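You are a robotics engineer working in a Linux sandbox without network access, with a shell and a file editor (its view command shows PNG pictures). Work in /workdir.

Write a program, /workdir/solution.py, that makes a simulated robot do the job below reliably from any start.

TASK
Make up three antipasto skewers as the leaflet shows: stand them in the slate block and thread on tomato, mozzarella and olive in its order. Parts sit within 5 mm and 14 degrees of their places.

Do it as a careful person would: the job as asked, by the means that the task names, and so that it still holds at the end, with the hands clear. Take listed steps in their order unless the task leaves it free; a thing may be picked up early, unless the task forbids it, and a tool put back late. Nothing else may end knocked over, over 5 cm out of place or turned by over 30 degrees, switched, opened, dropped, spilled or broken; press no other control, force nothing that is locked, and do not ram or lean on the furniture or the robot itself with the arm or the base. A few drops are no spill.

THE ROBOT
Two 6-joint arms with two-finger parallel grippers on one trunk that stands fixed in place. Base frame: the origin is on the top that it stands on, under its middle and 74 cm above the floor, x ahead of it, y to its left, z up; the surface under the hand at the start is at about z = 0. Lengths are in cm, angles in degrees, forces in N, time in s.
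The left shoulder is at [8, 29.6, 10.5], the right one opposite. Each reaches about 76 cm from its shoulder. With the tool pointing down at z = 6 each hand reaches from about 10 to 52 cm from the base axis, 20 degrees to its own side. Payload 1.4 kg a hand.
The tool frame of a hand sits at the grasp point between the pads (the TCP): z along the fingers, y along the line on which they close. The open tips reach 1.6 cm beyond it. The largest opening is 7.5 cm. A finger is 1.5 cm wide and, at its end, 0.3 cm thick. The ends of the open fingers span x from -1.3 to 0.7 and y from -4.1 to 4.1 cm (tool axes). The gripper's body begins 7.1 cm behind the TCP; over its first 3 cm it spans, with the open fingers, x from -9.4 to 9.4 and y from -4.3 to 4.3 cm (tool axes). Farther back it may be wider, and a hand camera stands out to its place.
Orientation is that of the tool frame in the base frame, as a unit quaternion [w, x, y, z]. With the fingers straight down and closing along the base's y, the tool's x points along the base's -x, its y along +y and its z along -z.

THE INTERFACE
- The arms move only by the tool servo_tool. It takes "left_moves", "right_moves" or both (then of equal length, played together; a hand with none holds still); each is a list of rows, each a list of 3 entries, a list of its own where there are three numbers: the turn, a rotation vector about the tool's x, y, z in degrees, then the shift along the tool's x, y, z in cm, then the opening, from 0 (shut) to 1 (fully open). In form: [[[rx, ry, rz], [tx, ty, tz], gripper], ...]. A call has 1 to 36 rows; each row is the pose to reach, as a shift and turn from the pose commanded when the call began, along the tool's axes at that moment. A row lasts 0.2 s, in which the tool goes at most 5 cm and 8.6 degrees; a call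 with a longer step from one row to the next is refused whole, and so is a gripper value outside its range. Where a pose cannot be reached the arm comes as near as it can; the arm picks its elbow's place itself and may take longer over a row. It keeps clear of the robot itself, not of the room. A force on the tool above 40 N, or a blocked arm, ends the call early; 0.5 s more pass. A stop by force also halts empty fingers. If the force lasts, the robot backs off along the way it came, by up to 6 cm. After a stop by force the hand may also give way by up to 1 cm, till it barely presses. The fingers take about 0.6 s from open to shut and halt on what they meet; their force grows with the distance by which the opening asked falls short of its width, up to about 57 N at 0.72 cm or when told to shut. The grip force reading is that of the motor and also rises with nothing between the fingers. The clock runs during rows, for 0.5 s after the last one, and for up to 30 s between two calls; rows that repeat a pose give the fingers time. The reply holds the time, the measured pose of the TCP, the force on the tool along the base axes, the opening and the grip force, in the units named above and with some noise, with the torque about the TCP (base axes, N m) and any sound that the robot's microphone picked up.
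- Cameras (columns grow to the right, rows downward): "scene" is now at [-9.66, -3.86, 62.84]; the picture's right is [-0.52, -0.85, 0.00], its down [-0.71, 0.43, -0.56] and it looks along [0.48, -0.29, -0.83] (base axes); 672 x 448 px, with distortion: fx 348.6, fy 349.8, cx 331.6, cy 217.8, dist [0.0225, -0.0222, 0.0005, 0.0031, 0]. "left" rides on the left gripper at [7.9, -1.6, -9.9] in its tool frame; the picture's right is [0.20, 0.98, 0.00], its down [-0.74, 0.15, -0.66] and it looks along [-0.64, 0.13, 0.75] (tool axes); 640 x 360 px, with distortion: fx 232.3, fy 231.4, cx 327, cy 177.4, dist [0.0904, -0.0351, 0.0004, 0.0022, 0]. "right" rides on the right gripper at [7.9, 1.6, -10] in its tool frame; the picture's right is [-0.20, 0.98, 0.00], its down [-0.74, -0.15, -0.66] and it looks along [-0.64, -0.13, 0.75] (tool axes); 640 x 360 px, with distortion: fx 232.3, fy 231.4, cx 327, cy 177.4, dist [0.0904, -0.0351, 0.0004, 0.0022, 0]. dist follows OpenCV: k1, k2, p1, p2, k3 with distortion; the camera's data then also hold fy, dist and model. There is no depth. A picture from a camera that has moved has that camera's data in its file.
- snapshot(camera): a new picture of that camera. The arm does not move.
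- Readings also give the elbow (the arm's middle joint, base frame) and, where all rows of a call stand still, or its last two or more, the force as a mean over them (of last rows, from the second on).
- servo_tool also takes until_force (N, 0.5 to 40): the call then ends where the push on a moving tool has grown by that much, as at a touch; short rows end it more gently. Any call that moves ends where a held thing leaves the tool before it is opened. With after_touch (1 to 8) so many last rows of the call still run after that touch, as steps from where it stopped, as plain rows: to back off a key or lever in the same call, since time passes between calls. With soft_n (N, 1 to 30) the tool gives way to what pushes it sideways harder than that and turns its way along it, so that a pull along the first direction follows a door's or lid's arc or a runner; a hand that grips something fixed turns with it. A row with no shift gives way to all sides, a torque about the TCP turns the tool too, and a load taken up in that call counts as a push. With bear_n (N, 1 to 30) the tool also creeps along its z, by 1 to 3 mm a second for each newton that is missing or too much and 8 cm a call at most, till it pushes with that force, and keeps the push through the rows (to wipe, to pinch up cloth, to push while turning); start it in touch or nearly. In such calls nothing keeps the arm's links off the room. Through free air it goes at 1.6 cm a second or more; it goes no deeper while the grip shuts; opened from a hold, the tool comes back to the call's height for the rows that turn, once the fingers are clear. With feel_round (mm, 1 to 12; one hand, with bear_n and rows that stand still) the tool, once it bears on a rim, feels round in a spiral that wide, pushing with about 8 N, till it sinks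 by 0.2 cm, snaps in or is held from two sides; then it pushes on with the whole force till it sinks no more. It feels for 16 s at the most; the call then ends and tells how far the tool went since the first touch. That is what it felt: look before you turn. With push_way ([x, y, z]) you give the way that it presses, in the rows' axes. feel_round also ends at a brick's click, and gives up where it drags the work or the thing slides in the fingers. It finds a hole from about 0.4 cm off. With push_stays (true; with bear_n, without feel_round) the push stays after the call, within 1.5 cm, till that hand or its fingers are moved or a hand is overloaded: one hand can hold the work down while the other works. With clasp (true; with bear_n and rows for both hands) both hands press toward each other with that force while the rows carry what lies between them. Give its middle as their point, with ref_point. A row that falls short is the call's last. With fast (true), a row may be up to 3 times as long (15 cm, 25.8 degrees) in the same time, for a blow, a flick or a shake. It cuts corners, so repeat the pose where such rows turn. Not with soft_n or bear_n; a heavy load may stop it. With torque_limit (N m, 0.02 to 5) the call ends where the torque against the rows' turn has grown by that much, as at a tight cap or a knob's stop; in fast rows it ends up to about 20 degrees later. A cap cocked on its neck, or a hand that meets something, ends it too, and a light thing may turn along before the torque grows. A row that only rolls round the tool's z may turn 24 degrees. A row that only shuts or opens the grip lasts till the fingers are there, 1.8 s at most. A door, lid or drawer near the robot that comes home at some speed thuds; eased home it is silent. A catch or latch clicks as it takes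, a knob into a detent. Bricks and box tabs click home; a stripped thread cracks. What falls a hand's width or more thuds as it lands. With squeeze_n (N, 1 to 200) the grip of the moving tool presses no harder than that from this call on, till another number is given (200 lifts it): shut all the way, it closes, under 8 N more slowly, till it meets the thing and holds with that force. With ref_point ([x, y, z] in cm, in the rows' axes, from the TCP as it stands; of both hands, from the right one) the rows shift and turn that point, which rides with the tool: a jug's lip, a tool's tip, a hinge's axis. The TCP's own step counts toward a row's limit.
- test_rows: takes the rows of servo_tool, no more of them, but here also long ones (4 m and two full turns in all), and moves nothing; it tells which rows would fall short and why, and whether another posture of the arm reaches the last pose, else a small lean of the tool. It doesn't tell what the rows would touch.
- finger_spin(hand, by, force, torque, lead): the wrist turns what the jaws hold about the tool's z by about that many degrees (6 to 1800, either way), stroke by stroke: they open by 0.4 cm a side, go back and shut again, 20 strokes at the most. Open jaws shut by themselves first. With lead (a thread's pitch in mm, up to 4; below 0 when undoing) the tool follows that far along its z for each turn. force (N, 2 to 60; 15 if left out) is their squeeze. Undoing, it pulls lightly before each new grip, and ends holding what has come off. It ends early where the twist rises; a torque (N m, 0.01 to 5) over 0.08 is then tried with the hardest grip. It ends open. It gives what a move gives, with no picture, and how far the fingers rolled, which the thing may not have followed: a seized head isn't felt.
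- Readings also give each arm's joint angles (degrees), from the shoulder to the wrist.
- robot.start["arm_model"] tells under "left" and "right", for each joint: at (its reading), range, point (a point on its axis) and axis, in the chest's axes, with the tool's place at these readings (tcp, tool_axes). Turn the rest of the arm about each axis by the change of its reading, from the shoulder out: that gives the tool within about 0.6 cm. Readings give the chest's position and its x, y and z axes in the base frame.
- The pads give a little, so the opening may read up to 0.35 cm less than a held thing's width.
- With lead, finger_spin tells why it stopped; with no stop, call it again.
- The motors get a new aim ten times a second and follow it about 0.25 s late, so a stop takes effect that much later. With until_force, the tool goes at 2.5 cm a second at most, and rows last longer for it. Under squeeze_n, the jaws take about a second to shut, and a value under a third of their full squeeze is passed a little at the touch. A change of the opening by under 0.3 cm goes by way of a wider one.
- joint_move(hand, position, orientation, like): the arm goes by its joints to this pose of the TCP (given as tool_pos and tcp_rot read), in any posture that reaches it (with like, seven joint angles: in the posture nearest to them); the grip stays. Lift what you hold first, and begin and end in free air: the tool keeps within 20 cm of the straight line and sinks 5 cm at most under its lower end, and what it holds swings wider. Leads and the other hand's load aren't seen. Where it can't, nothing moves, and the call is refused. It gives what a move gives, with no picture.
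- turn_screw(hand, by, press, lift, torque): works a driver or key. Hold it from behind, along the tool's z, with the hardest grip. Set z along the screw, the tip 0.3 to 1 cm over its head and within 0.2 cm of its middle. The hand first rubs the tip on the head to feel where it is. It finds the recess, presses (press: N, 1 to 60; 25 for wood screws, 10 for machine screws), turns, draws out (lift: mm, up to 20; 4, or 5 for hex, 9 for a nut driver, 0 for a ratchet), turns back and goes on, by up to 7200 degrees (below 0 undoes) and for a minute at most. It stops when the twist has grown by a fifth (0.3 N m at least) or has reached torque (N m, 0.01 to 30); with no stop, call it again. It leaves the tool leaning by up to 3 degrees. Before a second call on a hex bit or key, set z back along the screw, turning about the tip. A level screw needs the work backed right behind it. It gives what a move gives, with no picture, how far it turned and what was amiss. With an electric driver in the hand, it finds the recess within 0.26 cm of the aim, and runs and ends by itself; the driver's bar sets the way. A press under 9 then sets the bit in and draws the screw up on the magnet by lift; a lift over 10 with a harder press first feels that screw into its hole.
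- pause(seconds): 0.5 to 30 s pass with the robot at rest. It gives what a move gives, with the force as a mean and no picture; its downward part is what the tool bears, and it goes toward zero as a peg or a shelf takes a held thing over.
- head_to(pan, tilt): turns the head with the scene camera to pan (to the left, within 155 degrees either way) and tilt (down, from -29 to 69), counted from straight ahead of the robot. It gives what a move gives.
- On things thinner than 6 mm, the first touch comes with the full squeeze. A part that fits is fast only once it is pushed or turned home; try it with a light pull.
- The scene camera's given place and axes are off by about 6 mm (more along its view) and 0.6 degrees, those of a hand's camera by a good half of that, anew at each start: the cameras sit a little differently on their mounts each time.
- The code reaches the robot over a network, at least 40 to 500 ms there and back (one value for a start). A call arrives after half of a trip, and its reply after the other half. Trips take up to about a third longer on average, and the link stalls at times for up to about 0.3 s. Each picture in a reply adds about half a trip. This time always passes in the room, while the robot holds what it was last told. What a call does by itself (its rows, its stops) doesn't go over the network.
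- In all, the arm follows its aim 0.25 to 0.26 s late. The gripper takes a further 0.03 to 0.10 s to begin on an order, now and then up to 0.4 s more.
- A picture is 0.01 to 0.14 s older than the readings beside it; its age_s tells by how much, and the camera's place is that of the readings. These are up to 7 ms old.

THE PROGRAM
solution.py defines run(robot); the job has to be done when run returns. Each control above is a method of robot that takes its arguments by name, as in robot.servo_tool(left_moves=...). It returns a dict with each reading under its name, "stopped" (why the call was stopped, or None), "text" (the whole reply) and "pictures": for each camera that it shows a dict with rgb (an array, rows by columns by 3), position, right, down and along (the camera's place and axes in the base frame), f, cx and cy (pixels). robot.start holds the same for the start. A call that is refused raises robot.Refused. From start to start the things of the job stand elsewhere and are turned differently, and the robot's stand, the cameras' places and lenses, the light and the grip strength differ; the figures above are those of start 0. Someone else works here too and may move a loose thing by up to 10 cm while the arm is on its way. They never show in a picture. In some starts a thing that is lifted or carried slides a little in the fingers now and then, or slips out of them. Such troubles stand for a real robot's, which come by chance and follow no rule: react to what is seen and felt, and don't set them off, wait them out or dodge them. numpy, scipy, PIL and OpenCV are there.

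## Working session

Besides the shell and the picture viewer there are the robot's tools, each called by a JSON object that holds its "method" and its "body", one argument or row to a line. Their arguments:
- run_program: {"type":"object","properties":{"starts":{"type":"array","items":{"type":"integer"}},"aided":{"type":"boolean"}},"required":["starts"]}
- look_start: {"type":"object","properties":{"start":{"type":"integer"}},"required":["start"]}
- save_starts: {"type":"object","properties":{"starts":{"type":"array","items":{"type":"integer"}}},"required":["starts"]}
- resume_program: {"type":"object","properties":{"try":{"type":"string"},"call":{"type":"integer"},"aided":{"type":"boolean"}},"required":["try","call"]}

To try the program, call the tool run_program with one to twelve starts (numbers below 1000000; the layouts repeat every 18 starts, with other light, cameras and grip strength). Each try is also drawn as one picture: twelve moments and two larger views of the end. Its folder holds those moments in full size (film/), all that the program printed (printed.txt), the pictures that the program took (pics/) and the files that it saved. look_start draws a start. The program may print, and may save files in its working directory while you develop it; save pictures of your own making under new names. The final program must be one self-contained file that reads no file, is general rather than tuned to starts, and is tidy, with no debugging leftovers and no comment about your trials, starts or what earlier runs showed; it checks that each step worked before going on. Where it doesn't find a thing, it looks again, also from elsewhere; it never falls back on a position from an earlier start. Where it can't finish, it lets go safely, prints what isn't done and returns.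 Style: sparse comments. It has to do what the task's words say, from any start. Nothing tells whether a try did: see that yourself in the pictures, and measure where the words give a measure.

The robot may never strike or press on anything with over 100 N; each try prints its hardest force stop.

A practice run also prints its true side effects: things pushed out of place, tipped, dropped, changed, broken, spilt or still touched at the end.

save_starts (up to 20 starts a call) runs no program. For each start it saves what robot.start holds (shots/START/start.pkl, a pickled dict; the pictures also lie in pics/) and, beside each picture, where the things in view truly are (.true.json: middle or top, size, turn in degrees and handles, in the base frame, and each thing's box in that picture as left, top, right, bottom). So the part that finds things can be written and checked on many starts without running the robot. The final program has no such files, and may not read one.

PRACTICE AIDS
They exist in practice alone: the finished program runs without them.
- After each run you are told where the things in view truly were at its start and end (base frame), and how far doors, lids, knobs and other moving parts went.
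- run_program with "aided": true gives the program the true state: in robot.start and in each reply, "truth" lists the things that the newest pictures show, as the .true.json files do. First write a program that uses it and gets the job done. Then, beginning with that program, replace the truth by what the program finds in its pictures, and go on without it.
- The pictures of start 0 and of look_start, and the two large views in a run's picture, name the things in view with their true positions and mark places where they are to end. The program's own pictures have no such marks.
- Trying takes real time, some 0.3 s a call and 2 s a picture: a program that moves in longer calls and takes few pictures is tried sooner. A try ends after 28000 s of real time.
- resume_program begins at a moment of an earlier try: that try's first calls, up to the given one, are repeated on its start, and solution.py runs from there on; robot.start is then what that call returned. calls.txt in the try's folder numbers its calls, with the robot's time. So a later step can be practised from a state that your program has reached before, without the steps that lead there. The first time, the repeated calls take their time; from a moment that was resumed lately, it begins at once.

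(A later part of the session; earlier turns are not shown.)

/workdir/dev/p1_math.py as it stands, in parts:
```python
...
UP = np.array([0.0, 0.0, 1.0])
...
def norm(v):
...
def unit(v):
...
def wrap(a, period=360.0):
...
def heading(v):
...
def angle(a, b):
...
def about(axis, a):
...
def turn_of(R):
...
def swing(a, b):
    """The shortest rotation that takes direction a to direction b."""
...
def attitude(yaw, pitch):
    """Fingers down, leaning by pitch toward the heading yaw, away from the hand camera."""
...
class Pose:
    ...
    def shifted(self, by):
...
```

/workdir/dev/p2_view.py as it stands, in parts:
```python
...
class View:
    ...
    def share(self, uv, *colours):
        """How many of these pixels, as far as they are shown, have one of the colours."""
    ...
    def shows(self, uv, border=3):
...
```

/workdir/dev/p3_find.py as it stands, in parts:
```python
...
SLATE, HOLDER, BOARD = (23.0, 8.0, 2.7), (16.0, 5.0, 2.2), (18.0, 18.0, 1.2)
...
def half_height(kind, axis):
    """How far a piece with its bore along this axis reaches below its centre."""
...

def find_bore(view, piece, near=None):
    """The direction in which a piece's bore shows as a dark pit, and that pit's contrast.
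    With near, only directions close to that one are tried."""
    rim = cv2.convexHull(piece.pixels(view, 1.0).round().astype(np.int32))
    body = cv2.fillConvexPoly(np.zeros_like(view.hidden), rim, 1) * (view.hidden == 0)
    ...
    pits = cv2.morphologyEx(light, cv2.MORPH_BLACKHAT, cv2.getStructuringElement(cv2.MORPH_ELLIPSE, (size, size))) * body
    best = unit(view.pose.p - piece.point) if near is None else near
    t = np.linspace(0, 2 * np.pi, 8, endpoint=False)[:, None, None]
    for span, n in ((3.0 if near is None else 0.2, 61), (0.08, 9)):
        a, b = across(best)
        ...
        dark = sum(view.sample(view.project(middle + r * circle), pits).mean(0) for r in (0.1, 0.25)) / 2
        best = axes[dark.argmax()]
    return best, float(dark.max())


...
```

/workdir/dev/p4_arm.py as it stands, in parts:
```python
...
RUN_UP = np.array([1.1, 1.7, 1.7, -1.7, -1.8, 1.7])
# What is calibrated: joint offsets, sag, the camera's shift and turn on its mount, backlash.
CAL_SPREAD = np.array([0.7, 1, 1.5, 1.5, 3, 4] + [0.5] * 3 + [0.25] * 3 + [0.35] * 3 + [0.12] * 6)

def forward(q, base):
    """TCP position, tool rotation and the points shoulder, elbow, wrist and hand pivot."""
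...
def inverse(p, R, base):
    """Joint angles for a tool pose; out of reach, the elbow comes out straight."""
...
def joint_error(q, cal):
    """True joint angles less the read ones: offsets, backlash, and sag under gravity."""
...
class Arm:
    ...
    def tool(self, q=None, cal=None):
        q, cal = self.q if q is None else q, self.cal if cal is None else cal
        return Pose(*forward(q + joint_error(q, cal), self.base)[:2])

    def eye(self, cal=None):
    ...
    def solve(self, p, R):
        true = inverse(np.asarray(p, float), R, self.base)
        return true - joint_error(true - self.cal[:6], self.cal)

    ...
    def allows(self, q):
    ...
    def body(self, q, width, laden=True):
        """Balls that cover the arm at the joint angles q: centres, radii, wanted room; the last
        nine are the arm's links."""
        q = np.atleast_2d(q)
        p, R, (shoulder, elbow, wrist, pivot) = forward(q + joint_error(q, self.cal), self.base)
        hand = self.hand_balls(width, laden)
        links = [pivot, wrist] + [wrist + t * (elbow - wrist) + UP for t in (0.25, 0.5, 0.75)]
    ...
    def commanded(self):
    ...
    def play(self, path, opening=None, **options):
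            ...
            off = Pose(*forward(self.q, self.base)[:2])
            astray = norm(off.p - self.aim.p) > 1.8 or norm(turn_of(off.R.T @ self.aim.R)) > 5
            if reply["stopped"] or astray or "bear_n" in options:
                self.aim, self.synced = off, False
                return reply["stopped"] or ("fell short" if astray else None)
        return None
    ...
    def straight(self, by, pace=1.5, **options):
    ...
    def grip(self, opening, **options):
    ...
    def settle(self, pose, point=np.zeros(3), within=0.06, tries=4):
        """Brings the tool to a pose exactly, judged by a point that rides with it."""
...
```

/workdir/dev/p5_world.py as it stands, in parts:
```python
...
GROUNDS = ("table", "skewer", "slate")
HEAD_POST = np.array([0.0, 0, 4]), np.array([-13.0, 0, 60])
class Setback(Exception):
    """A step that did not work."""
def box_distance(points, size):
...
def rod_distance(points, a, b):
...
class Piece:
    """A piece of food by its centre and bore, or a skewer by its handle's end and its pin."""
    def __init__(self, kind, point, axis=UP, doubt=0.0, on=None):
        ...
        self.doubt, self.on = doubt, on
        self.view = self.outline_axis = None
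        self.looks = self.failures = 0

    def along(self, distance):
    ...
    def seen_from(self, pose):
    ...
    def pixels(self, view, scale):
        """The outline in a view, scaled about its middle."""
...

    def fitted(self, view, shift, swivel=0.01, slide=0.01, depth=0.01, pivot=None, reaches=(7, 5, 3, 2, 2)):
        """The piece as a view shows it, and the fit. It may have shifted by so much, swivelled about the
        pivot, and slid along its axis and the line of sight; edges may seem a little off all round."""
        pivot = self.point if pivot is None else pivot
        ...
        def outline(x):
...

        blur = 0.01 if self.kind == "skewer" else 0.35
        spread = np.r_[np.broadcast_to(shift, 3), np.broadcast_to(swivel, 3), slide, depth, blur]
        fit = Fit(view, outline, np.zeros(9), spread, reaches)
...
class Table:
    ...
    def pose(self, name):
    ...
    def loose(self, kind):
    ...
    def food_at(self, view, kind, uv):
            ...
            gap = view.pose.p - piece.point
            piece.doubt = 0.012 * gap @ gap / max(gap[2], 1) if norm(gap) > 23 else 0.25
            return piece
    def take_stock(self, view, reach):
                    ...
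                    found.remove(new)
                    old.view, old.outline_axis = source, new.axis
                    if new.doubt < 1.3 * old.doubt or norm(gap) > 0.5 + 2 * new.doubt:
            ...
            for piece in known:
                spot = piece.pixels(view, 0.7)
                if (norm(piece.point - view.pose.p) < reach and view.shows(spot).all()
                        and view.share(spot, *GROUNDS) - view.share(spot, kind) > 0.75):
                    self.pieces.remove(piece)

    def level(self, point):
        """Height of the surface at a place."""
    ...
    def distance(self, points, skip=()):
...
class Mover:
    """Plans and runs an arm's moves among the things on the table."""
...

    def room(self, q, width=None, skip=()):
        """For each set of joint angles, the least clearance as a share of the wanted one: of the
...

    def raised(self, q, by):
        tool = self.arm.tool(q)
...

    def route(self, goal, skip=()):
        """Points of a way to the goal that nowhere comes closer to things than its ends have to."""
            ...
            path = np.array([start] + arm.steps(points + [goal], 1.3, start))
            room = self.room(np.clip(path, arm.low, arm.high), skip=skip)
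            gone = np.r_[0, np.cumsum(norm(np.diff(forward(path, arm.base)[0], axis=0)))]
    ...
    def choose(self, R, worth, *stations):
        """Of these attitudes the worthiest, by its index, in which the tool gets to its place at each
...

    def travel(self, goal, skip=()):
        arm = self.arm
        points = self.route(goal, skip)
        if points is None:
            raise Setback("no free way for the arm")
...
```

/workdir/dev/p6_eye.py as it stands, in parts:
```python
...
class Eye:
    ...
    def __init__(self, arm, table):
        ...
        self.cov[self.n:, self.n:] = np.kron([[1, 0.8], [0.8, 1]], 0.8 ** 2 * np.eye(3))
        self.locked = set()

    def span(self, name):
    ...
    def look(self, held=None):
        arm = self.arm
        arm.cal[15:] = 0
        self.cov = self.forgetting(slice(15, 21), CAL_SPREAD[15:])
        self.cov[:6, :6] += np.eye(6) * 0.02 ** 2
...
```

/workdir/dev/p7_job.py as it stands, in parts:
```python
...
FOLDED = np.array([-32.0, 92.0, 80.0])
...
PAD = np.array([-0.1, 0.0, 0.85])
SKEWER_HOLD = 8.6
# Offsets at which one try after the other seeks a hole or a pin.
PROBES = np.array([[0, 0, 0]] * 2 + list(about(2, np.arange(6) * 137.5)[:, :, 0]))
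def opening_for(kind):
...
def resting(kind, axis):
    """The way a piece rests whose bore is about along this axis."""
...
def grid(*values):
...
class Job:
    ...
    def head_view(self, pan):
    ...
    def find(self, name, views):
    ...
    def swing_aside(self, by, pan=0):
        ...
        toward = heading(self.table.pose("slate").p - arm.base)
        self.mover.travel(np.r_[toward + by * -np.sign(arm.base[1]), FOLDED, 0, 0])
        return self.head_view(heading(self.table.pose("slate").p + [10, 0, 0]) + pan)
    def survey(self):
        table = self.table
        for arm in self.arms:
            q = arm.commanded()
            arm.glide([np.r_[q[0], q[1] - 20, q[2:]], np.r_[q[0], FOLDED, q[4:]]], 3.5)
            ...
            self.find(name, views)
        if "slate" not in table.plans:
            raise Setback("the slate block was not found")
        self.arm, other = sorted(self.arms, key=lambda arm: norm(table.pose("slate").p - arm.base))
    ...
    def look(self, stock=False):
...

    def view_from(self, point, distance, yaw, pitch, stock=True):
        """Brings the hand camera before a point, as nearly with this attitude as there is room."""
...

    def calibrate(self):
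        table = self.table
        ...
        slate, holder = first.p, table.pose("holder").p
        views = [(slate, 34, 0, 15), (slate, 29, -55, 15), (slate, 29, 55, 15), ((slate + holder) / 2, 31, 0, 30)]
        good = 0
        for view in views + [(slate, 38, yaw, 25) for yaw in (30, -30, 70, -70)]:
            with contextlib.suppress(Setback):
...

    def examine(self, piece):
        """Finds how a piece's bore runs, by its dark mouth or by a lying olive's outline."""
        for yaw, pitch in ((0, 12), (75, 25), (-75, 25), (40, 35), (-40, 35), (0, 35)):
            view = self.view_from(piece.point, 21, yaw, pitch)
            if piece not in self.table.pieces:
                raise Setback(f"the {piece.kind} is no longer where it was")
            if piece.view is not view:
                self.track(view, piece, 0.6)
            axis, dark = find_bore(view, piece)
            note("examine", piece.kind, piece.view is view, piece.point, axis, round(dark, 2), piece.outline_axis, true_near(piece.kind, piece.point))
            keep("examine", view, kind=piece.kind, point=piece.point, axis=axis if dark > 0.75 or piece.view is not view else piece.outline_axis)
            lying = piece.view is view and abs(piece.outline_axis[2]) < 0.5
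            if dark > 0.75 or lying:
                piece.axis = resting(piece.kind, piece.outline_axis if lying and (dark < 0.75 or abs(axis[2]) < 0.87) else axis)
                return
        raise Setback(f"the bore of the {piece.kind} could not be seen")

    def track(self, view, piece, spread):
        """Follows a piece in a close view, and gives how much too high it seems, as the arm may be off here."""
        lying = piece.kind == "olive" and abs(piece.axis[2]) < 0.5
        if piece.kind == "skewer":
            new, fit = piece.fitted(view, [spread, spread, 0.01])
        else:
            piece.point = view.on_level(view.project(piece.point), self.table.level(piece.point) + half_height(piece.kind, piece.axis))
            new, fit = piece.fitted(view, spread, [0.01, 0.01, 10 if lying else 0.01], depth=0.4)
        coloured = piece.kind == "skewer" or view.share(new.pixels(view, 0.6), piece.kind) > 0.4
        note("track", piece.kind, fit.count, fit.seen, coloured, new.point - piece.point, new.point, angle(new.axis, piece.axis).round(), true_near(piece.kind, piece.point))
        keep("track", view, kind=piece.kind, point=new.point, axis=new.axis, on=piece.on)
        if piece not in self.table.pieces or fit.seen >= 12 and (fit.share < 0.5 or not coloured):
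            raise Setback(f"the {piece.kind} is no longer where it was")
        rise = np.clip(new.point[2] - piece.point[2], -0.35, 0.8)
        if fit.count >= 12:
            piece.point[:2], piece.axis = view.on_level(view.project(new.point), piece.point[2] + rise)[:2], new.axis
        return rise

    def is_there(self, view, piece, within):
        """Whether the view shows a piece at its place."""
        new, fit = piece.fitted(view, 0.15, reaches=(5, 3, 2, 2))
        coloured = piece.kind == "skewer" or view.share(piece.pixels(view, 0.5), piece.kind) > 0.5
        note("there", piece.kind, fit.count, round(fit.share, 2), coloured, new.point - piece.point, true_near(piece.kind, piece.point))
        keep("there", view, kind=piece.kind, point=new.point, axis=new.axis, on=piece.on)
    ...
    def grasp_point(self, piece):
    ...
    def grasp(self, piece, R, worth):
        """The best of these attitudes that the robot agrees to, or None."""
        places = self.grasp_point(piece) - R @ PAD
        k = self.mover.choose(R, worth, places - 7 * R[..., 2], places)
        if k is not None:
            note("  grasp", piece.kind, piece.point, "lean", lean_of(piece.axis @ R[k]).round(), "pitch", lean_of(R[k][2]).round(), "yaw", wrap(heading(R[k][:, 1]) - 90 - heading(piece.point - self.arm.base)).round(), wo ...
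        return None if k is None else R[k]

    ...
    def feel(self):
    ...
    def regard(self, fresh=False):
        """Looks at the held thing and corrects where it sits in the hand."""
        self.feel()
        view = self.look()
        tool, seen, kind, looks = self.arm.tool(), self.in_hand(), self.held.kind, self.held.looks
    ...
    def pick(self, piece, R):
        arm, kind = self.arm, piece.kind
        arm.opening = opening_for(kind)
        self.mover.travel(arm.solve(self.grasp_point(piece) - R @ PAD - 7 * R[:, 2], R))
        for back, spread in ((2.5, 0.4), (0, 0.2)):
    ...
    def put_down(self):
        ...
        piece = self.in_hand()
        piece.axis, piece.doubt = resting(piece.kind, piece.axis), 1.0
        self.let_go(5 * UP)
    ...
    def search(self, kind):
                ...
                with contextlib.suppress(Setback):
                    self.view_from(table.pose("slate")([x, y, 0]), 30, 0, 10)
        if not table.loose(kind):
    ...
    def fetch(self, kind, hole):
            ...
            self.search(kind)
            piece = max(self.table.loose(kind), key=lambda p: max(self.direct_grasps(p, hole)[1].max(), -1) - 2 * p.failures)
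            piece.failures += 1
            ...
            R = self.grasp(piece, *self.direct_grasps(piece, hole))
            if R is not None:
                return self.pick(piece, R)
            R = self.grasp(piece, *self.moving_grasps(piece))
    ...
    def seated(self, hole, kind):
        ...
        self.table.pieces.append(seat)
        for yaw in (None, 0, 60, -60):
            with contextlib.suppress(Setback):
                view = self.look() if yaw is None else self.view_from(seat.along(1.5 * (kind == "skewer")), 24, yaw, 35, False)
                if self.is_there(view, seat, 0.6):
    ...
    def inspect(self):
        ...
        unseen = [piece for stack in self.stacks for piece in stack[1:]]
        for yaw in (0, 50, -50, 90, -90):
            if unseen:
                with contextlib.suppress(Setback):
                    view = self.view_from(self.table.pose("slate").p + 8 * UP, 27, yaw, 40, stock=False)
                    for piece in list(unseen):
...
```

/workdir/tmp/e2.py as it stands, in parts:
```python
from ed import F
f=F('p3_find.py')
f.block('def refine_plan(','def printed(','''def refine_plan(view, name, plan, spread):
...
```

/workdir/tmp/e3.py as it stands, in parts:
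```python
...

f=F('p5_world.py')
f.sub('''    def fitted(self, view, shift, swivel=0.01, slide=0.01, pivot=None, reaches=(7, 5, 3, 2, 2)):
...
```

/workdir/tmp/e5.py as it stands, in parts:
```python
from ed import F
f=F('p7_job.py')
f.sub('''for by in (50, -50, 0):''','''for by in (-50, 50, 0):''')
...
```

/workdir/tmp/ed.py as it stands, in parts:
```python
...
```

```bash
cd /workdir && mkdir -p bak && cp -r dev bak/dev021 && cat > tmp/e22.py <<'EOF'
from ed import F
f=F('p4_arm.py')
f.sub('''# What is calibrated: joint offsets, sag, the camera's shift and turn on its mount, backlash.
CAL_SPREAD = np.array([0.7, 1, 1.5, 1.5, 3, 4] + [0.5] * 3 + [0.25] * 3 + [0.35] * 3 + [0.12] * 6)''',
'''# What is calibrated: joint offsets, sag, the camera's shift and turn on its mount, backlash, a shift of the whole.
CAL_SPREAD = np.array([0.6, 0.7, 0.8, 2.5, 2.5, 4] + [0.5] * 3 + [0.25] * 3 + [0.35] * 3 + [0.12] * 6 + [0.3] * 3)''')
f.sub("return Pose(*forward(q + joint_error(q, cal), self.base)[:2])","return Pose(*forward(q + joint_error(q, cal), self.base + cal[21:])[:2])")
f.sub("true = inverse(np.asarray(p, float), R, self.base)","true = inverse(np.asarray(p, float), R, self.base + self.cal[21:])")
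f.sub('''        q = np.atleast_2d(q)
        p, R, (shoulder, elbow, wrist, pivot) = forward(q + joint_error(q, self.cal), self.base)
''','''        tool = self.tool(np.atleast_2d(q))
        p, R, (shoulder, elbow, wrist, pivot) = tool.p, tool.R, forward(inverse(tool.p, tool.R, self.base), self.base)[2]
''')
f.sub('''            astray = norm(off.p - self.aim.p) > 1.8 or norm(turn_of(off.R.T @ self.aim.R)) > 5
''','''            astray = norm(off.p - self.aim.p) > 2.5 or norm(turn_of(off.R.T @ self.aim.R)) > 6
            note("   CALL off", off.p - self.aim.p, self.q - part[-1], self.q) if norm(off.p - self.aim.p) > 1.6 or astray else None
''')
f.sub('''            if reply["stopped"] or astray or "bear_n" in options:''','''            if reply["stopped"] or astray:''')
f.sub('''return reply["stopped"] or ("fell short" if astray else None)''','''return reply["stopped"] or "it fell short"''')
f.save()

f=F('p6_eye.py')
f.sub('''        self.locked = set()
''','''        # Whatever the joints' errors are, the read position is about right in the middle of the work.
        slate = table.pose("slate").p
        q = arm.solve(slate + 10 * UP, attitude(heading(slate - arm.base), 15))
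        mix = np.eye(self.n + 6)
        mix[21:24, :9] = np.transpose([arm.tool(q).p - arm.tool(q, e).p for e in np.eye(self.n)[:9]])
        self.cov = mix @ self.cov @ mix.T
        self.locked = set()
''')
f.sub("arm.cal[15:] = 0","arm.cal[15:21] = 0").sub("CAL_SPREAD[15:])","CAL_SPREAD[15:21])")
f.save()

f=F('p3_find.py')
f.block("def find_bore(","    rim = cv2","""def find_bore(view, piece):
    \"\"\"The direction in which a piece's bore shows as a dark pit, and that pit's contrast.\"\"\"
""")
f.sub("best = unit(view.pose.p - piece.point) if near is None else near","best = unit(view.pose.p - piece.point)")
f.sub("((3.0 if near is None else 0.2, 61), (0.08, 9))","((3.0, 61), (0.08, 9))")
f.sub('''        best = axes[dark.argmax()]
''','''        dark *= axes[:, 2] > -0.25
        best = axes[dark.argmax()]
''')
f.save()

f=F('p5_world.py')
f.sub('''        self.view = self.outline_axis = None
        self.looks = self.failures = 0
''','''        self.view = self.latest = None
        self.looks = self.failures = 0
        self.tried = []
''')
f.sub("def fitted(self, view, shift, swivel=0.01, slide=0.01, depth=0.01, pivot=None, reaches=(7, 5, 3, 2, 2)):",
      "def fitted(self, view, shift, swivel=0.01, slide=0.01, depth=0.01, blur=0.35, pivot=None, reaches=(7, 5, 3, 2, 2)):")
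f.sub("edges may seem a little off all round.","edges may seem off all round by the blur.")
f.sub('''        blur = 0.01 if self.kind == "skewer" else 0.35
''','''        blur = 0.01 if self.kind == "skewer" else blur
''')
f.sub("piece.doubt = 0.012 * gap @ gap / max(gap[2], 1) if norm(gap) > 23 else 0.25","piece.doubt = 0.009 * max(norm(gap), 18) * (norm(gap) / max(gap[2], 1)) ** 1.5")
f.sub("old.view, old.outline_axis = source, new.axis","old.view, old.latest, old.looks = source, new, old.looks + 1")
f.sub('''                spot = piece.pixels(view, 0.7)
                if (norm(piece.point - view.pose.p) < reach and view.shows(spot).all()
                        and view.share(spot, *GROUNDS) - view.share(spot, kind) > 0.75):
''','''                spot = piece.pixels(view, 0.7)
                grounds = GROUNDS if self.level(piece.point) == SLATE[2] else GROUNDS[:2]
                if (norm(piece.point - view.pose.p) < reach and view.shows(spot).all()
                        and view.share(spot, *grounds) - view.share(spot, kind) > 0.75):
''')
f.block("    def room(self, q","    def raised(",'''    def distance(self, points, skip):
        """From the things, the head's post and the other arm."""
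        near = np.minimum(self.table.distance(points, skip), rod_distance(points, *HEAD_POST) - 2.5)
        near = np.minimum(near, rod_distance(points, np.zeros(3), 6 * UP) - 5.4)
        balls, sizes, _, _ = self.other.body(self.other.q, self.other.width)
        for ball, size in [*zip(balls[0, -9:], sizes[-9:]), *zip(balls[0, :-9:5], sizes[:-9:5] + 2.5)]:
            near = np.minimum(near, norm(points - ball) - size)
        return near

    def own_distance(self, points, shoulder, elbow):
        foot = self.arm.base * [1, 1, 0]
        return np.min([rod_distance(points, foot, self.arm.base) - 4.5, box_distance(points - foot, (7.5, 20.5, 1.6)),
                       rod_distance(points, shoulder[:, None], elbow[:, None]) - 3.5], 0)

    def room(self, q, width=None, skip=()):
        """For each set of joint angles, the least clearance as a share of the wanted one: of the
        hand as it is, or of the empty hand with this opening."""
        arm = self.arm
        centres, radii, wanted, upper_arm = arm.body(q, width or max(arm.opening, arm.width), laden=not width)
        near = self.distance(centres, skip)
        near[:, :-8] = np.minimum(near, self.own_distance(centres, *upper_arm))[:, :-8]
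        return np.where(arm.allows(np.atleast_2d(q)), 0, -9) + ((near - radii) / wanted).min(1)

    def sight_room(self, q, point):
        """For each set of joint angles, by how much the hand camera's line to a point clears all else."""
        arm = self.arm
        tool = arm.tool(q)
        spots = point + np.linspace(0.12, 0.9, 9)[:, None] * (tool.p + tool.R @ arm.mount.p - point)[:, None]
        skip = [p for p in self.table.pieces if norm((p.point - point)[:2]) < 2]
        return np.minimum(self.distance(spots, skip), self.own_distance(spots, *forward(q, arm.base)[2][:2]) - 1.5).min(1)

''')
f.sub('''    def travel(self, goal, skip=()):
        arm = self.arm
        points = self.route(goal, skip)
''','''    def swing(self, goal):
        """Travels to these joint angles, with the first joint turned aside if there is too little room."""
        goals = goal + np.outer([0, 5, -5, 10, -10, 20, -20, 30, -30], np.eye(6)[0])
        self.travel(goals[np.minimum(self.room(goals), 1.5).argmax()])

    def travel(self, goal):
        arm = self.arm
        points = self.route(goal)
''')
f.sub("def route(self, goal, skip=()):","def route(self, goal):").sub("room = self.room(np.clip(path, arm.low, arm.high), skip=skip)","room = self.room(np.clip(path, arm.low, arm.high))")
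f.save()

f=F('p7_job.py')
f.sub("self.mover.travel(np.r_[toward + by * -np.sign(arm.base[1]), FOLDED, 0, 0])","self.mover.swing(np.r_[toward + by * -np.sign(arm.base[1]), FOLDED, 0, 0])")
f.block('''        for arm in self.arms:
            q = arm.commanded()''','''        if "slate" not in table.plans:
            raise''','''        self.find("leaflet", [self.head_view(pan) for pan in (-50, 0, 50)])
        for arm, other in itertools.permutations(self.arms):
            mover = Mover(arm, other, table)
            mover.swing(arm.commanded() - 20 * np.eye(6)[1])
            mover.swing(np.r_[arm.q[0], FOLDED, arm.q[4:]])
        views = [self.head_view(pan) for pan in (50, 0, -50)]
        table.plans.clear()
        for name in ("leaflet", "slate"):
            self.find(name, views)
''')
f.block("    def view_from(","    def calibrate(",'''    def view_from(self, point, distance, side, slant, stock=True):
        """Brings the hand camera before a point, to look at it from as nearly this side and slant as it can."""
        arm = self.arm
        out = heading(point - arm.base)
        yaws, pitches, spots = grid(np.arange(-180, 180, 12.0), np.arange(-30, 56, 5.0), range(len(SPOTS)))
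        R, rays = attitude(out + yaws, pitches), unit(np.c_[SPOTS[spots, :2], np.ones(len(spots))])
        places = point - np.einsum("nij,nj->ni", R, arm.mount(distance * rays))
        sights = np.einsum("nij,nj->ni", R, rays @ arm.mount.R.T)
        q = arm.solve(places, R)
        keep = arm.allows(q)
        R, places, q = R[keep], places[keep], q[keep]
        worth = -(angle(sights, attitude(out + side, slant)[:, 2]) / 50 + SPOTS[spots, 2] + np.abs(yaws - side) / 400)[keep]
        if keep.any():
            room = self.mover.room(q)
            worth += np.minimum(room, 2) - 9 * (room < 1) + np.clip(self.mover.sight_room(q, point) - 1.2, -3, 0)
        k = self.mover.choose(R, worth, places) if keep.any() else None
        if k is None:
            raise Setback("there is no room to look")
        self.mover.travel(q[k])
        return self.look(stock)

'''.replace("keep","able"))
f.sub('''# Offsets at which''','''# Places in the hand camera's picture, right and down, at which a thing may be looked at, and what each costs.
SPOTS = np.array([[0, -0.33, 0], [0, -0.55, 0.2], [0, -0.1, 0.25], [-0.55, -0.4, 0.45], [0.55, -0.4, 0.45]])
# Offsets at which''')
f.sub("views = [(slate, 34, 0, 15), (slate, 29, -55, 15), (slate, 29, 55, 15), ((slate + holder) / 2, 31, 0, 30)]","views = [(slate, 34, 0, 37), (slate, 29, -55, 37), (slate, 29, 55, 37), ((slate + holder) / 2, 31, 0, 52)]")
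f.sub("[(slate, 38, yaw, 25) for yaw in (30, -30, 70, -70)]","[(slate, 38, side, 47) for side in (30, -30, 70, -70)]")
f.block("    def examine(","    def is_there(",'''    def examine(self, piece):
        """Finds how a piece's bore runs, by its dark mouth or by a lying olive's outline. Tells whether it did."""
        misses = 0
        for side, slant in ((0, 30), (75, 45), (-75, 45), (40, 55), (-40, 55), (0, 57)):
            view = self.view_from(piece.point, 21, side, slant)
            if piece.view is not view and self.track(view, piece, 0.6) is None:
                misses += 1
                if misses == 2 or piece not in self.table.pieces:
                    raise self.lost(piece)
                continue
            shown = piece.latest if piece.view is view else piece
            axis, dark = find_bore(view, shown)
            note("examine", piece.kind, piece.view is view, piece.point, axis, round(dark, 2), shown.axis, true_near(piece.kind, piece.point))
            keep("examine", view, kind=piece.kind, point=shown.point, axis=axis if dark > 0.75 else shown.axis)
            lying = piece.view is view and abs(shown.axis[2]) < 0.5
            if dark > 0.75 or lying:
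                piece.axis = resting(piece.kind, shown.axis if lying and (dark < 0.75 or abs(axis[2]) < 0.87) else axis)
                return True
        return False

    def lost(self, piece):
        if piece.on is None and piece in self.table.pieces:
            self.table.pieces.remove(piece)
        return Setback(f"the {piece.kind} is no longer where it was")

    def track(self, view, piece, spread, rise=0.0):
        """Follows a piece in a close view. Gives how much too high it seems, as the arm may be off here,
        or None if it is gone."""
        kind = piece.kind
        if kind == "skewer":
            rest = piece.point[2]
            new, fit = piece.fitted(view, [spread, spread, 0.01])
        else:
            rest = self.table.level(piece.point) + half_height(kind, piece.axis)
            guess = np.r_[piece.point[:2], rest + rise]
            if piece.view is view:
                sight = unit(piece.latest.point - view.pose.p)
                guess = view.pose.p + sight * (sight @ (guess - view.pose.p))
            swivel = 10 if kind == "olive" and abs(piece.axis[2]) < 0.5 else 0.01
            new, fit = Piece(kind, guess, piece.axis).fitted(view, spread, [0.01, 0.01, swivel], depth=0.3, blur=0.6)
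        coloured = kind == "skewer" or view.share(new.pixels(view, 0.6), kind) > 0.4
        note("track", piece.kind, fit.count, fit.seen, coloured, new.point - piece.point, new.point, angle(new.axis, piece.axis).round(), true_near(piece.kind, piece.point))
        keep("track", view, kind=piece.kind, point=new.point, axis=new.axis, on=piece.on)
        if piece not in self.table.pieces or fit.seen >= 12 and (fit.share < 0.5 or not coloured):
            return None
        if fit.count < 12:
            return rise
        piece.point, piece.axis = np.r_[new.point[:2], rest], new.axis
        return np.clip(new.point[2] - rest, -0.35, 0.8)

''')
f.sub('''        places = self.grasp_point(piece) - R @ PAD
        k = self.mover.choose(R, worth, places - 7 * R[..., 2], places)
''','''        places = self.grasp_point(piece) - R @ PAD
        for tried in piece.tried:
            worth = worth - 0.6 * np.exp(-(Rotation.from_matrix(R @ tried.T).magnitude() / 0.4) ** 2)
        k = self.mover.choose(R, worth, places - 7 * R[..., 2], places)
''')
f.block("        arm.opening = opening_for(kind)\n        self.mover.travel(arm.solve(self.grasp_point","        self.feel()\n        self.table.pieces.remove",'''        arm.opening, rise = opening_for(kind), 0.0
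        piece.tried.append(R)
        self.mover.travel(arm.solve(self.grasp_point(piece) - R @ PAD - 7 * R[:, 2], R))
        for back, spread in ((2.5, 0.4), (0, 0.25)):
            before = heading(piece.axis)
            rise = self.track(self.look(stock=True), piece, spread, rise)
            if rise is None:
                raise self.lost(piece)
            if abs(piece.axis[2]) < 0.5:
                R = about(2, wrap(heading(piece.axis) - before, 180)) @ R
            if self.grasp_room(piece, R[None])[0] < -0.3:
                raise Setback(f"something is in the way of the {kind}")
            goal = self.grasp_point(piece) + rise * UP - R @ PAD - back * R[:, 2]
            stopped = arm.straight(goal - arm.tool().p) if back else arm.settle(Pose(goal, R), within=0.12, tries=3)
            if stopped:
                raise Setback(f"the hand was stopped before the {kind}: {stopped}")
        arm.grip(0, squeeze_n=200 if kind == "skewer" else 10)
        self.hold(piece.seen_from(arm.tool().shifted(-rise * UP)))
''')
f.sub('self.view_from(table.pose("slate")([x, y, 0]), 30, 0, 10)','self.view_from(table.pose("slate")([x, y, 1.5]), 30, 0, 30)')
f.block("            piece = max(self.table.loose(kind), key","            if R is not None:\n                return self.pick",'''            piece = max(self.table.loose(kind), key=lambda p: (max(self.direct_grasps(p, hole)[1].max(), -1)
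                                                               - 2 * p.failures - 3 * (p.looks == 0)))
            piece.failures += 1
            known = kind == "skewer" or self.examine(piece)
            R = self.grasp(piece, *self.direct_grasps(piece, hole)) if known else None
''')
f.sub('''        for yaw in (None, 0, 60, -60):
            with contextlib.suppress(Setback):
                view = self.look() if yaw is None else self.view_from(seat.along(1.5 * (kind == "skewer")), 24, yaw, 35, False)''',
'''        for side in (None, 0, 60, -60):
            with contextlib.suppress(Setback):
                view = self.look() if side is None else self.view_from(seat.along(2 * (kind == "skewer")), 24, side, 57, False)''')
f.sub("for yaw in (0, 50, -50, 90, -90):","for side in (0, 50, -50, 90, -90):").sub("27, yaw, 40, stock=False)","27, side, 62, stock=False)")
f.save()
EOF
PYTHONPATH=$PYTHONPATH:tmp python3 tmp/e22.py && python3 dev/build.py xbase.py && cat tmp/lib.py && cat dev/build.py
```

```text
import sys,os,json,pickle,glob,time; sys.path.insert(0,'/workdir/dev')
for f in sorted(glob.glob('/workdir/dev/p[0-9]_*.py')): exec(compile(open(f).read(),f,'exec'))
np.set_printoptions(precision=2, suppress=True, linewidth=170)
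class Fake:
    def __init__(s,n): s.start=pickle.load(open(f'/workdir/shots/{n}/start.pkl','rb'))
def things(s):
    T={}
    for c in ('scene','left','right'):
        for t in json.load(open(f'/workdir/shots/{s}/pics/000_{c}.true.json'))['things']: T[(t['name'],tuple(t['centre']))]=t
    return list(T.values())
def bgr(v,dim=True):
    im=v.rgb[:,:,::-1].astype(np.uint8).copy()
    if dim: im[v.hidden>0]=im[v.hidden>0]//2+np.array([60,0,0],np.uint8)
    return im
def tile(ims,cols,fn,sc=1):
    H=max(i.shape[0] for i in ims);W=max(i.shape[1] for i in ims)
    M=np.zeros((-(-len(ims)//cols)*H,cols*W,3),np.uint8)
    for k,i in enumerate(ims): M[k//cols*H:k//cols*H+i.shape[0],k%cols*W:k%cols*W+i.shape[1]]=i
    cv2.imwrite(fn,cv2.resize(M,None,fx=sc,fy=sc,interpolation=cv2.INTER_AREA if sc<1 else cv2.INTER_CUBIC))
def note(*a): pass
def loadpic(run,name):
    j=json.load(open(f'/workdir/runs/{run}/pics/{name}.json')); j['rgb']=cv2.imread(f'/workdir/runs/{run}/pics/{name}.png')[:,:,::-1]
    return j
def picnames(run,side): return sorted(os.path.basename(f)[:-4] for f in glob.glob(f'/workdir/runs/{run}/pics/*_{side}.png'))
class Replay:
    def __init__(s,run):
        s.run=run; n=int(run.split('start')[1]); s.num=n
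        s.start=pickle.load(open(f'/workdir/shots/{n}/start.pkl','rb'))
    def snapshot(s,camera): return {'pictures':{camera:loadpic(s.run,s.name)}}
def truetable(s):
    T={t['name']:t for t in things(s)}; table=Table()
    for n,k in(('slate','slate block'),('board','beech board'),('leaflet','leaflet')):
        if k in T: table.plans[n]=np.array([*T[k]['centre'][:2],T[k]['yaw']])
    sk=[t for t in things(s) if 'skewer' in t['name']]
    sg=1 if not sk else np.sign(table.pose('slate').local(sk[0]['centre'])[0])
    table.plans['holder']=np.r_[table.pose('slate')([23*sg,0,0])[:2],table.plans['slate'][2]]
    return table
def draw(im,uv,col=(0,255,0),sc=1,off=(0,0)):
    for u in uv:
        if np.all(np.abs(u)<5000): cv2.circle(im,tuple(((u-off+.5)*sc*16-8).round().astype(int)),10,col,-1,cv2.LINE_AA,4)
import functools
@functools.cache
def kept(run): return pickle.load(open(f'/workdir/runs/{run}/keep.pkl','rb'))
@functools.cache
def shotnames(run): return [n for n in sorted(picnames(run,'right')+picnames(run,'left')+picnames(run,'scene'),key=lambda n:int(n.split('_')[0])) if n[:4]!='000_']
def keptview(run,k):
    v=View(loadpic(run,shotnames(run)[k['shot']-1])); v.pose=Pose(*k['pose'])
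    if 'hidden' in k: v.hidden=np.unpackbits(k['hidden']).reshape(v.hidden.shape)*np.uint8(255)
    return v
import sys,glob
parts=sorted(glob.glob('/workdir/dev/p[0-9]_*.py'))+['/workdir/dev/'+a for a in sys.argv[1:]]
open('/workdir/solution.py','w').write(''.join(open(f).read() for f in parts))
```

```bash
cd /workdir && cat > tmp/e23.py <<'EOF'
from ed import F
f=F('p5_world.py')
f.sub("self.looks = self.failures = 0","self.looks = self.sightings = self.failures = 0")
f.sub("old.view, old.latest, old.looks = source, new, old.looks + 1","old.view, old.latest, old.sightings = source, new, old.sightings + 1")
f.save()
f=F('p7_job.py')
f.sub("3 * (p.looks == 0)","3 * (p.sightings == 0)")
f.sub("piece.axis, piece.doubt = resting(piece.kind, piece.axis), 1.0","piece.axis, piece.doubt, piece.sightings = resting(piece.kind, piece.axis), 1.0, 1")
f.save()
EOF
PYTHONPATH=$PYTHONPATH:tmp python3 tmp/e23.py && python3 dev/build.py xbase.py && cat > tmp/v7.py <<'EOF'
from v4 import *
import time
Fake.test_rows=lambda s,**k:{'text':''}
for s in map(int,sys.argv[1:]):
    job=mkjob(s); arm=job.arm; table=job.table
    arm.q=np.r_[heading(table.pose('slate').p-arm.base),FOLDED,0,0]; arm.aim=arm.tool()
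    for h in range(3): job.stacks[h].append(job.seat(h,'skewer'))
    table.pieces=[p for p in table.pieces if p.kind!='skewer']+[st[0] for st in job.stacks]
    got=[]
    job.mover.travel=lambda q: got.append(q); job.look=lambda stock=False: None
    for p in list(table.pieces):
        r=norm((p.point-arm.base)[:2])
        if p.kind=='skewer' or 22<r<56: continue
        out=[]
        for side,slant in ((0,30),(75,45),(-75,45)):
            t=time.time()
            try:
                job.view_from(p.point,21,side,slant); q=got[-1]; cam=arm.tool(q)@arm.mount; d=p.point-cam.p
                out.append('az %d sl %d clr %.1f room %.1f (%.1fs)'%(wrap(heading(d)-heading(p.point-arm.base)),angle(d,-UP),job.mover.sight_room(q[None],p.point)[0],job.mover.room(q)[0],time.time()-t))
            except Setback as e: out.append(str(e))
        R,w=job.direct_grasps(p,1); R2,w2=job.moving_grasps(p)
        print(s,p.kind,p.point,'r %.0f'%r,'direct %.1f (%d) moving %.1f (%d)'%(w.max(),(w>-5).sum(),w2.max(),(w2>-5).sum()),*out,sep=' | ')
EOF
PYTHONPATH=$PYTHONPATH:tmp python3 tmp/v7.py 0 1 2 3 4 5 6 7 8 9 10 11 12 13 14 15 16 17
```

```text
0 | olive | [ 19.8 -23.2   1.4] | r 15 | direct 2.0 (58) moving 3.1 (200) | az -11 sl 22 clr 3.4 room 2.2 (0.9s) | az 77 sl 42 clr 3.3 room 4.1 (0.6s) | az -78 sl 47 clr 2.9 room 3.7 (0.6s)
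0 | mozzarella | [  4.8 -14.    1.3] | r 16 | direct 2.1 (88) moving 3.1 (205) | az 0 sl 22 clr 3.6 room 2.2 (0.6s) | az 77 sl 42 clr 2.6 room 5.2 (0.6s) | az -78 sl 47 clr 3.0 room 4.2 (0.6s)
0 | tomato | [ 25.7 -35.1   1.3] | r 20 | direct 2.1 (104) moving 3.2 (251) | az 2 sl 27 clr 3.5 room 3.8 (0.7s) | az 77 sl 42 clr 3.2 room 6.4 (0.6s) | az -78 sl 47 clr 3.0 room 2.8 (0.6s)
0 | olive | [  9.6 -16.    1.4] | r 14 | direct 2.0 (74) moving 3.1 (223) | az -21 sl 27 clr 2.0 room 2.1 (0.5s) | az 77 sl 42 clr 2.2 room 4.1 (0.5s) | az -78 sl 47 clr 2.4 room 3.1 (0.5s)
1 | olive | [ 18.9 -34.4   1.4] | r 14 | direct 2.0 (54) moving 3.1 (136) | az 26 sl 27 clr 2.3 room 2.4 (0.5s) | az 77 sl 42 clr 3.3 room 3.3 (0.5s) | az -66 sl 42 clr 3.3 room 1.9 (0.7s)
2 | mozzarella | [ 10.2 -16.7   1.3] | r 14 | direct 2.0 (66) moving 3.1 (206) | az -14 sl 17 clr 1.7 room 2.2 (0.5s) | az 77 sl 42 clr 1.8 room 3.7 (0.5s) | az -78 sl 47 clr 2.0 room 2.8 (0.5s)
2 | mozzarella | [ 18.4 -23.1   1.3] | r 14 | direct 2.0 (71) moving 3.1 (209) | az -21 sl 27 clr 2.4 room 2.0 (0.4s) | az 77 sl 42 clr 3.2 room 3.8 (0.5s) | az -78 sl 47 clr 3.0 room 2.9 (0.5s)
2 | olive | [  4.7 -12.4   1.4] | r 18 | direct 2.1 (96) moving 3.1 (223) | az 2 sl 27 clr 3.6 room 2.4 (0.5s) | az 77 sl 42 clr 3.3 room 4.8 (0.5s) | az -78 sl 47 clr 3.1 room 4.0 (0.6s)
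3 | tomato | [ 14.6 -19.2   1.3] | r 14 | direct 2.0 (68) moving 3.1 (196) | az -14 sl 17 clr 3.1 room 2.0 (0.5s) | az 77 sl 42 clr 3.2 room 3.6 (0.5s) | az -77 sl 47 clr 2.2 room 2.6 (0.5s)
3 | olive | [ 17.2 -11.4   2.6] | r 22 | direct 2.2 (118) moving 3.2 (271) | az 2 sl 27 clr 3.6 room 4.8 (0.6s) | az 77 sl 42 clr 2.6 room 2.3 (0.6s) | az -77 sl 47 clr 3.1 room 2.9 (0.6s)
3 | olive | [ 20.7 -15.2   2.6] | r 21 | direct 2.2 (115) moving 3.2 (255) | az 2 sl 27 clr 3.6 room 4.3 (0.6s) | az 77 sl 42 clr 3.3 room 4.3 (0.5s) | az -77 sl 47 clr 2.4 room 6.2 (0.5s)
3 | mozzarella | [ 25.7 -27.4   1.3] | r 20 | direct 2.0 (83) moving 3.0 (173) | az 3 sl 32 clr 3.4 room 2.7 (0.6s) | az 77 sl 42 clr 3.2 room 3.6 (0.6s) | az -65 sl 52 clr 2.8 room 2.0 (0.6s)
4 | olive | [ 13.4 -30.7   1.4] | r 7 | direct -9.0 (0) moving 2.3 (15) | az -110 sl 5 clr 1.3 room 2.4 (0.3s) | az 81 sl 44 clr 1.4 room 4.0 (0.3s) | az -79 sl 47 clr 1.3 room 2.2 (0.3s)
4 | olive | [ 19.6 -35.    1.4] | r 14 | direct 1.9 (35) moving 2.8 (96) | az 26 sl 27 clr 3.0 room 2.7 (0.6s) | az 77 sl 42 clr 3.3 room 3.5 (0.6s) | az -63 sl 42 clr 3.1 room 2.9 (0.6s)
5 | tomato | [63.8 42.2  1.3] | r 59 | direct 2.0 (16) moving 2.9 (29) | az 5 sl 52 clr 2.8 room 3.9 (0.1s) | az 53 sl 62 clr 2.5 room 3.6 (0.1s) | az -42 sl 62 clr 2.2 room 5.0 (0.1s)
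5 | tomato | [72.5 40.7  1.3] | r 67 | direct -9.0 (0) moving 1.9 (3) | az 5 sl 62 clr 2.5 room 3.5 (0.1s) | az 40 sl 72 clr 2.1 room 2.4 (0.1s) | az -31 sl 72 clr 1.7 room 3.8 (0.1s)
5 | olive | [62.2 30.1  1.4] | r 56 | direct 2.1 (36) moving 3.0 (53) | az 6 sl 47 clr 3.1 room 3.3 (0.1s) | az 53 sl 52 clr 2.9 room 2.1 (0.2s) | az -54 sl 62 clr 2.6 room 3.6 (0.2s)
6 | mozzarella | [65.7 38.3  1.3] | r 60 | direct 1.9 (11) moving 2.8 (21) | az 5 sl 52 clr 2.8 room 4.2 (0.1s) | az 52 sl 67 clr 2.3 room 3.6 (0.1s) | az -42 sl 62 clr 2.5 room 4.4 (0.1s)
8 | olive | [ 17.7 -25.6   1.4] | r 12 | direct 2.0 (50) moving 3.1 (187) | az -26 sl 17 clr 2.8 room 2.3 (0.5s) | az 76 sl 37 clr 3.4 room 2.7 (0.5s) | az -78 sl 42 clr 3.3 room 1.9 (0.5s)
8 | tomato | [ 16.5 -14.7   2.5] | r 19 | direct 2.1 (104) moving 3.2 (252) | az 2 sl 27 clr 3.6 room 3.1 (0.5s) | az 77 sl 42 clr 3.2 room 4.0 (0.5s) | az -78 sl 47 clr 3.0 room 4.4 (0.5s)
8 | olive | [ 24.  -28.4   1.4] | r 18 | direct 2.1 (99) moving 3.2 (221) | az 2 sl 27 clr 3.6 room 2.5 (0.5s) | az 77 sl 42 clr 3.3 room 4.6 (0.5s) | az -78 sl 47 clr 3.1 room 2.5 (0.6s)
9 | olive | [ 26.  -32.2   1.4] | r 20 | direct 2.1 (105) moving 3.2 (239) | az 2 sl 27 clr 3.6 room 3.4 (0.6s) | az 77 sl 42 clr 3.3 room 5.5 (0.6s) | az -78 sl 42 clr 3.3 room 2.5 (0.6s)
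9 | mozzarella | [ 11.  -17.5   1.3] | r 13 | direct 2.0 (34) moving 3.1 (139) | az 24 sl 22 clr 1.2 room 2.3 (0.5s) | az 77 sl 42 clr 1.8 room 3.3 (0.5s) | az -78 sl 47 clr 1.4 room 2.5 (0.5s)
10 | mozzarella | [  4.6 -12.9   1.3] | r 17 | direct 2.1 (93) moving 3.1 (224) | az 2 sl 27 clr 3.5 room 2.1 (0.6s) | az 77 sl 42 clr 3.2 room 5.1 (0.6s) | az -78 sl 47 clr 3.0 room 4.2 (0.6s)
10 | olive | [ 12.8 -20.7   1.4] | r 12 | direct 1.9 (36) moving 3.0 (155) | az -35 sl 22 clr 1.5 room 2.7 (0.4s) | az 75 sl 32 clr 2.9 room 2.0 (0.5s) | az -92 sl 32 clr 1.3 room 2.1 (0.5s)
10 | tomato | [ 20.7 -20.5   2.5] | r 18 | direct 2.1 (96) moving 3.1 (236) | az 2 sl 27 clr 3.5 room 2.6 (0.5s) | az 77 sl 42 clr 3.2 room 2.5 (0.5s) | az -78 sl 47 clr 3.0 room 5.7 (0.5s)
10 | olive | [ 27.4 -33.3   1.4] | r 22 | direct 2.2 (104) moving 3.2 (230) | az 2 sl 27 clr 3.6 room 2.7 (0.8s) | az 77 sl 42 clr 3.3 room 5.5 (0.6s) | az -78 sl 47 clr 3.1 room 2.2 (0.5s)
11 | tomato | [ 19.2 -25.5   1.3] | r 14 | direct 2.0 (68) moving 3.1 (179) | az 9 sl 17 clr 3.3 room 2.1 (0.5s) | az 77 sl 42 clr 3.2 room 3.7 (0.5s) | az -77 sl 47 clr 3.0 room 2.7 (0.6s)
11 | olive | [ 25.8 -32.9   1.4] | r 20 | direct 2.1 (101) moving 3.2 (241) | az 2 sl 27 clr 3.6 room 3.3 (0.6s) | az 77 sl 42 clr 3.3 room 6.2 (0.6s) | az -66 sl 42 clr 3.3 room 3.2 (0.7s)
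11 | mozzarella | [ 12.9 -19.2   1.3] | r 13 | direct 2.0 (53) moving 3.1 (182) | az 26 sl 27 clr 1.5 room 2.0 (0.5s) | az 77 sl 42 clr 3.1 room 2.9 (0.5s) | az -79 sl 37 clr 1.2 room 2.3 (0.5s)
12 | mozzarella | [ 26.7 -30.5   1.3] | r 21 | direct 2.1 (109) moving 3.2 (217) | az 3 sl 32 clr 3.4 room 2.6 (0.6s) | az 77 sl 42 clr 3.2 room 4.4 (0.6s) | az -79 sl 37 clr 3.3 room 2.0 (0.5s)
12 | tomato | [ 18.8 -26.6   1.3] | r 13 | direct 2.0 (60) moving 3.1 (201) | az -23 sl 22 clr 2.5 room 2.1 (0.5s) | az 77 sl 42 clr 3.2 room 3.1 (0.5s) | az -78 sl 47 clr 3.0 room 2.4 (0.5s)
12 | tomato | [  9.6 -11.8   1.4] | r 19 | direct 2.0 (24) moving 3.1 (56) | az 2 sl 27 clr 3.5 room 2.9 (0.5s) | az 77 sl 42 clr 2.3 room 5.8 (0.6s) | az -78 sl 47 clr 3.1 room 3.6 (0.6s)
13 | tomato | [ 24.3 -25.9   1.3] | r 19 | direct 2.0 (79) moving 2.9 (165) | az 2 sl 27 clr 3.5 room 3.0 (0.6s) | az 77 sl 42 clr 3.2 room 2.5 (0.6s) | az -78 sl 47 clr 3.0 room 2.2 (0.6s)
13 | olive | [  8.3 -10.9   1.4] | r 19 | direct 2.1 (37) moving 3.1 (91) | az 2 sl 27 clr 3.6 room 3.2 (0.6s) | az 77 sl 42 clr 2.3 room 6.3 (0.6s) | az -78 sl 47 clr 3.1 room 3.2 (0.6s)
14 | olive | [ 11.6 -14.1   1.4] | r 17 | direct 2.1 (29) moving 3.1 (67) | az 2 sl 27 clr 3.4 room 2.0 (0.6s) | az 77 sl 42 clr 2.5 room 4.3 (0.6s) | az -78 sl 47 clr 3.1 room 4.7 (0.5s)
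14 | olive | [ 13.9 -22.6   1.4] | r 11 | direct 1.5 (19) moving 3.0 (156) | az -32 sl 13 clr 2.1 room 2.0 (0.4s) | az 48 sl 22 clr 2.2 room 2.2 (0.4s) | az -71 sl 22 clr 2.4 room 2.2 (0.4s)
15 | tomato | [ 23.7 -27.9   1.3] | r 18 | direct 2.1 (97) moving 3.1 (218) | az 2 sl 27 clr 3.5 room 2.6 (0.6s) | az 77 sl 42 clr 3.2 room 4.6 (0.6s) | az -78 sl 47 clr 3.0 room 2.8 (0.6s)
15 | olive | [ 15.1 -20.    1.4] | r 14 | direct 2.0 (67) moving 3.1 (214) | az -14 sl 17 clr 3.1 room 2.1 (0.4s) | az 77 sl 42 clr 3.3 room 3.5 (0.4s) | az -78 sl 47 clr 2.6 room 2.7 (0.4s)
17 | mozzarella | [66.1 49.   1.3] | r 63 | direct 1.7 (2) moving 2.7 (6) | az 5 sl 57 clr 2.0 room 5.2 (0.1s) | az 52 sl 72 clr 1.5 room 2.8 (0.1s) | az -43 sl 72 clr 2.1 room 4.9 (0.1s)
17 | olive | [70.  43.   1.4] | r 65 | direct -9.0 (0) moving 2.1 (4) | az 5 sl 62 clr 1.4 room 5.3 (0.1s) | az 40 sl 67 clr 1.8 room 2.4 (0.1s) | az -43 sl 77 clr 1.5 room 2.7 (0.1s)
```

{"method": "run_program", "body": {
  "starts": [112,125],
  "aided": true
}}

```text
start 112: the program ran to its end; ended at 711 s after 425 calls; force stops 0; side effects: none; picture: runs/023_start112/film.png
truly, at the start (base frame, cm): cherry tomato middle [34.6, -18.0, 1.3], turned 1.0 degrees; mozzarella ball middle [42.1, -20.9, 1.3], turned -112.0 degrees; pitted olive middle [14.4, -8.0, 1.4], turned -103.0 degrees; mozzarella ball middle [17.3, 4.2, 2.5], turned -6.0 degrees; cherry tomato middle [23.6, 13.7, 1.3], turned -104.0 degrees; buffet skewer middle [26.5, -53.5, 7.3], turned -90.0 degrees; cherry tomato middle [42.7, 10.8, 1.3], turned -47.0 degrees; mozzarella ball middle [11.5, -0.1, 1.3], turned 53.0 degrees; pitted olive middle [19.6, -35.0, 1.4], turned 102.0 degrees; slate block middle [26.5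, -25.0, 1.4], turned -90.0 degrees; leaflet middle [60.5, -21.3, 13.3], turned -78.0 degrees; green olives jar middle [69.5, 30.0, 8.0], turned -83.0 degrees; mozzarella tub middle [68.7, 15.0, 3.8], turned -99.0 degrees; beech board middle [23.2, -0.8, 0.6], turned -78.0 degrees
truly, at the end (base frame, cm): buffet skewer middle [26.5, -32.5, 7.7], turned -66.0 degrees; cherry tomato middle [26.4, -17.5, 5.9], turned 9.0 degrees; mozzarella ball middle [26.4, -24.8, 8.6], turned -130.0 degrees; pitted olive middle [26.7, -32.4, 11.1], turned -127.0 degrees; buffet skewer middle [26.5, -25.0, 7.7], turned -37.0 degrees; pitted olive middle [26.5, -17.3, 11.1], turned -29.0 degrees; mozzarella ball middle [26.6, -32.3, 8.5], turned -84.0 degrees; cherry tomato middle [26.5, -32.4, 5.9], turned -179.0 degrees; buffet skewer middle [26.5, -17.5, 7.7], turned -10.0 degrees; cherry tomato middle [26.5, -24.8, 11.1], turned -83.0 degrees; mozzarella ball middle [26.4, -17.4, 8.5], turned -95.0 degrees; pitted olive middle [26.4, -25.0, 6.0], turned 166.0 degrees; slate block middle [26.5, -25.0, 1.4], turned -90.0 degrees; beech board middle [23.2, -0.8, 0.6], turned -78.0 degrees
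All three skewers are made up.

start 125: the program ran to its end; ended at 1056 s after 595 calls; force stops 0; side effects: none; picture: runs/023_start125/film.png
truly, at the start (base frame, cm): buffet skewer middle [24.0, 14.8, 7.3], turned -135.0 degrees; cherry tomato middle [51.6, 45.3, 2.5], turned 145.0 degrees; mozzarella ball middle [66.1, 49.0, 1.3], turned -179.0 degrees; pitted olive middle [70.0, 43.0, 1.4], turned 32.0 degrees; buffet skewer middle [20.2, 11.0, 7.3], turned -135.0 degrees; pitted olive middle [36.1, 16.8, 1.4], turned 124.0 degrees; mozzarella ball middle [29.4, 34.9, 1.3], turned 166.0 degrees; cherry tomato middle [38.7, 48.5, 1.3], turned 114.0 degrees; buffet skewer middle [16.3, 7.1, 7.3], turned -135.0 degrees; cherry tomato middle [45.7, 18.0, 1.3], turned -120.0 degrees; mozzarella ball middle [38.3, 44.6, 1.4], turned -51.0 degrees; pitted olive middle [48.0, 41.4, 2.6], turned 142.0 degrees; leaflet middle [50.6, -2.2, 13.3], turned -147.0 degrees; balsamic bottle middle [25.4, -42.4, 11.8], turned -132.0 degrees; slate block middle [36.4, 27.2, 1.4], turned -135.0 degrees; beech board middle [55.2, 42.4, 0.6], turned -135.0 degrees
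truly, at the end (base frame, cm): buffet skewer middle [41.7, 32.6, 7.7], turned -90.0 degrees; cherry tomato middle [31.1, 21.9, 5.9], turned 107.0 degrees; mozzarella ball middle [41.6, 32.6, 8.5], turned -174.0 degrees; pitted olive middle [70.0, 43.0, 1.4], turned 32.0 degrees; buffet skewer middle [31.2, 21.9, 7.7], turned -99.0 degrees; pitted olive middle [31.3, 21.9, 11.1], turned 131.0 degrees; mozzarella ball middle [31.2, 22.0, 8.5], turned 137.0 degrees; cherry tomato middle [36.5, 27.3, 11.1], turned 78.0 degrees; buffet skewer middle [36.4, 27.2, 7.7], turned -73.0 degrees; cherry tomato middle [41.7, 32.6, 5.9], turned -109.0 degrees; mozzarella ball middle [36.4, 27.2, 8.6], turned -64.0 degrees; pitted olive middle [36.3, 27.2, 6.0], turned 120.0 degrees; balsamic bottle middle [25.4, -42.4, 11.8], turned -132.0 degrees; slate block middle [36.4, 27.2, 1.4], turned -135.0 degrees; leaflet middle [48.3, 0.7, 13.3], turned -155.0 degrees
Not done: there is no room to grasp the olive
  still missing: olive at hole 3
```

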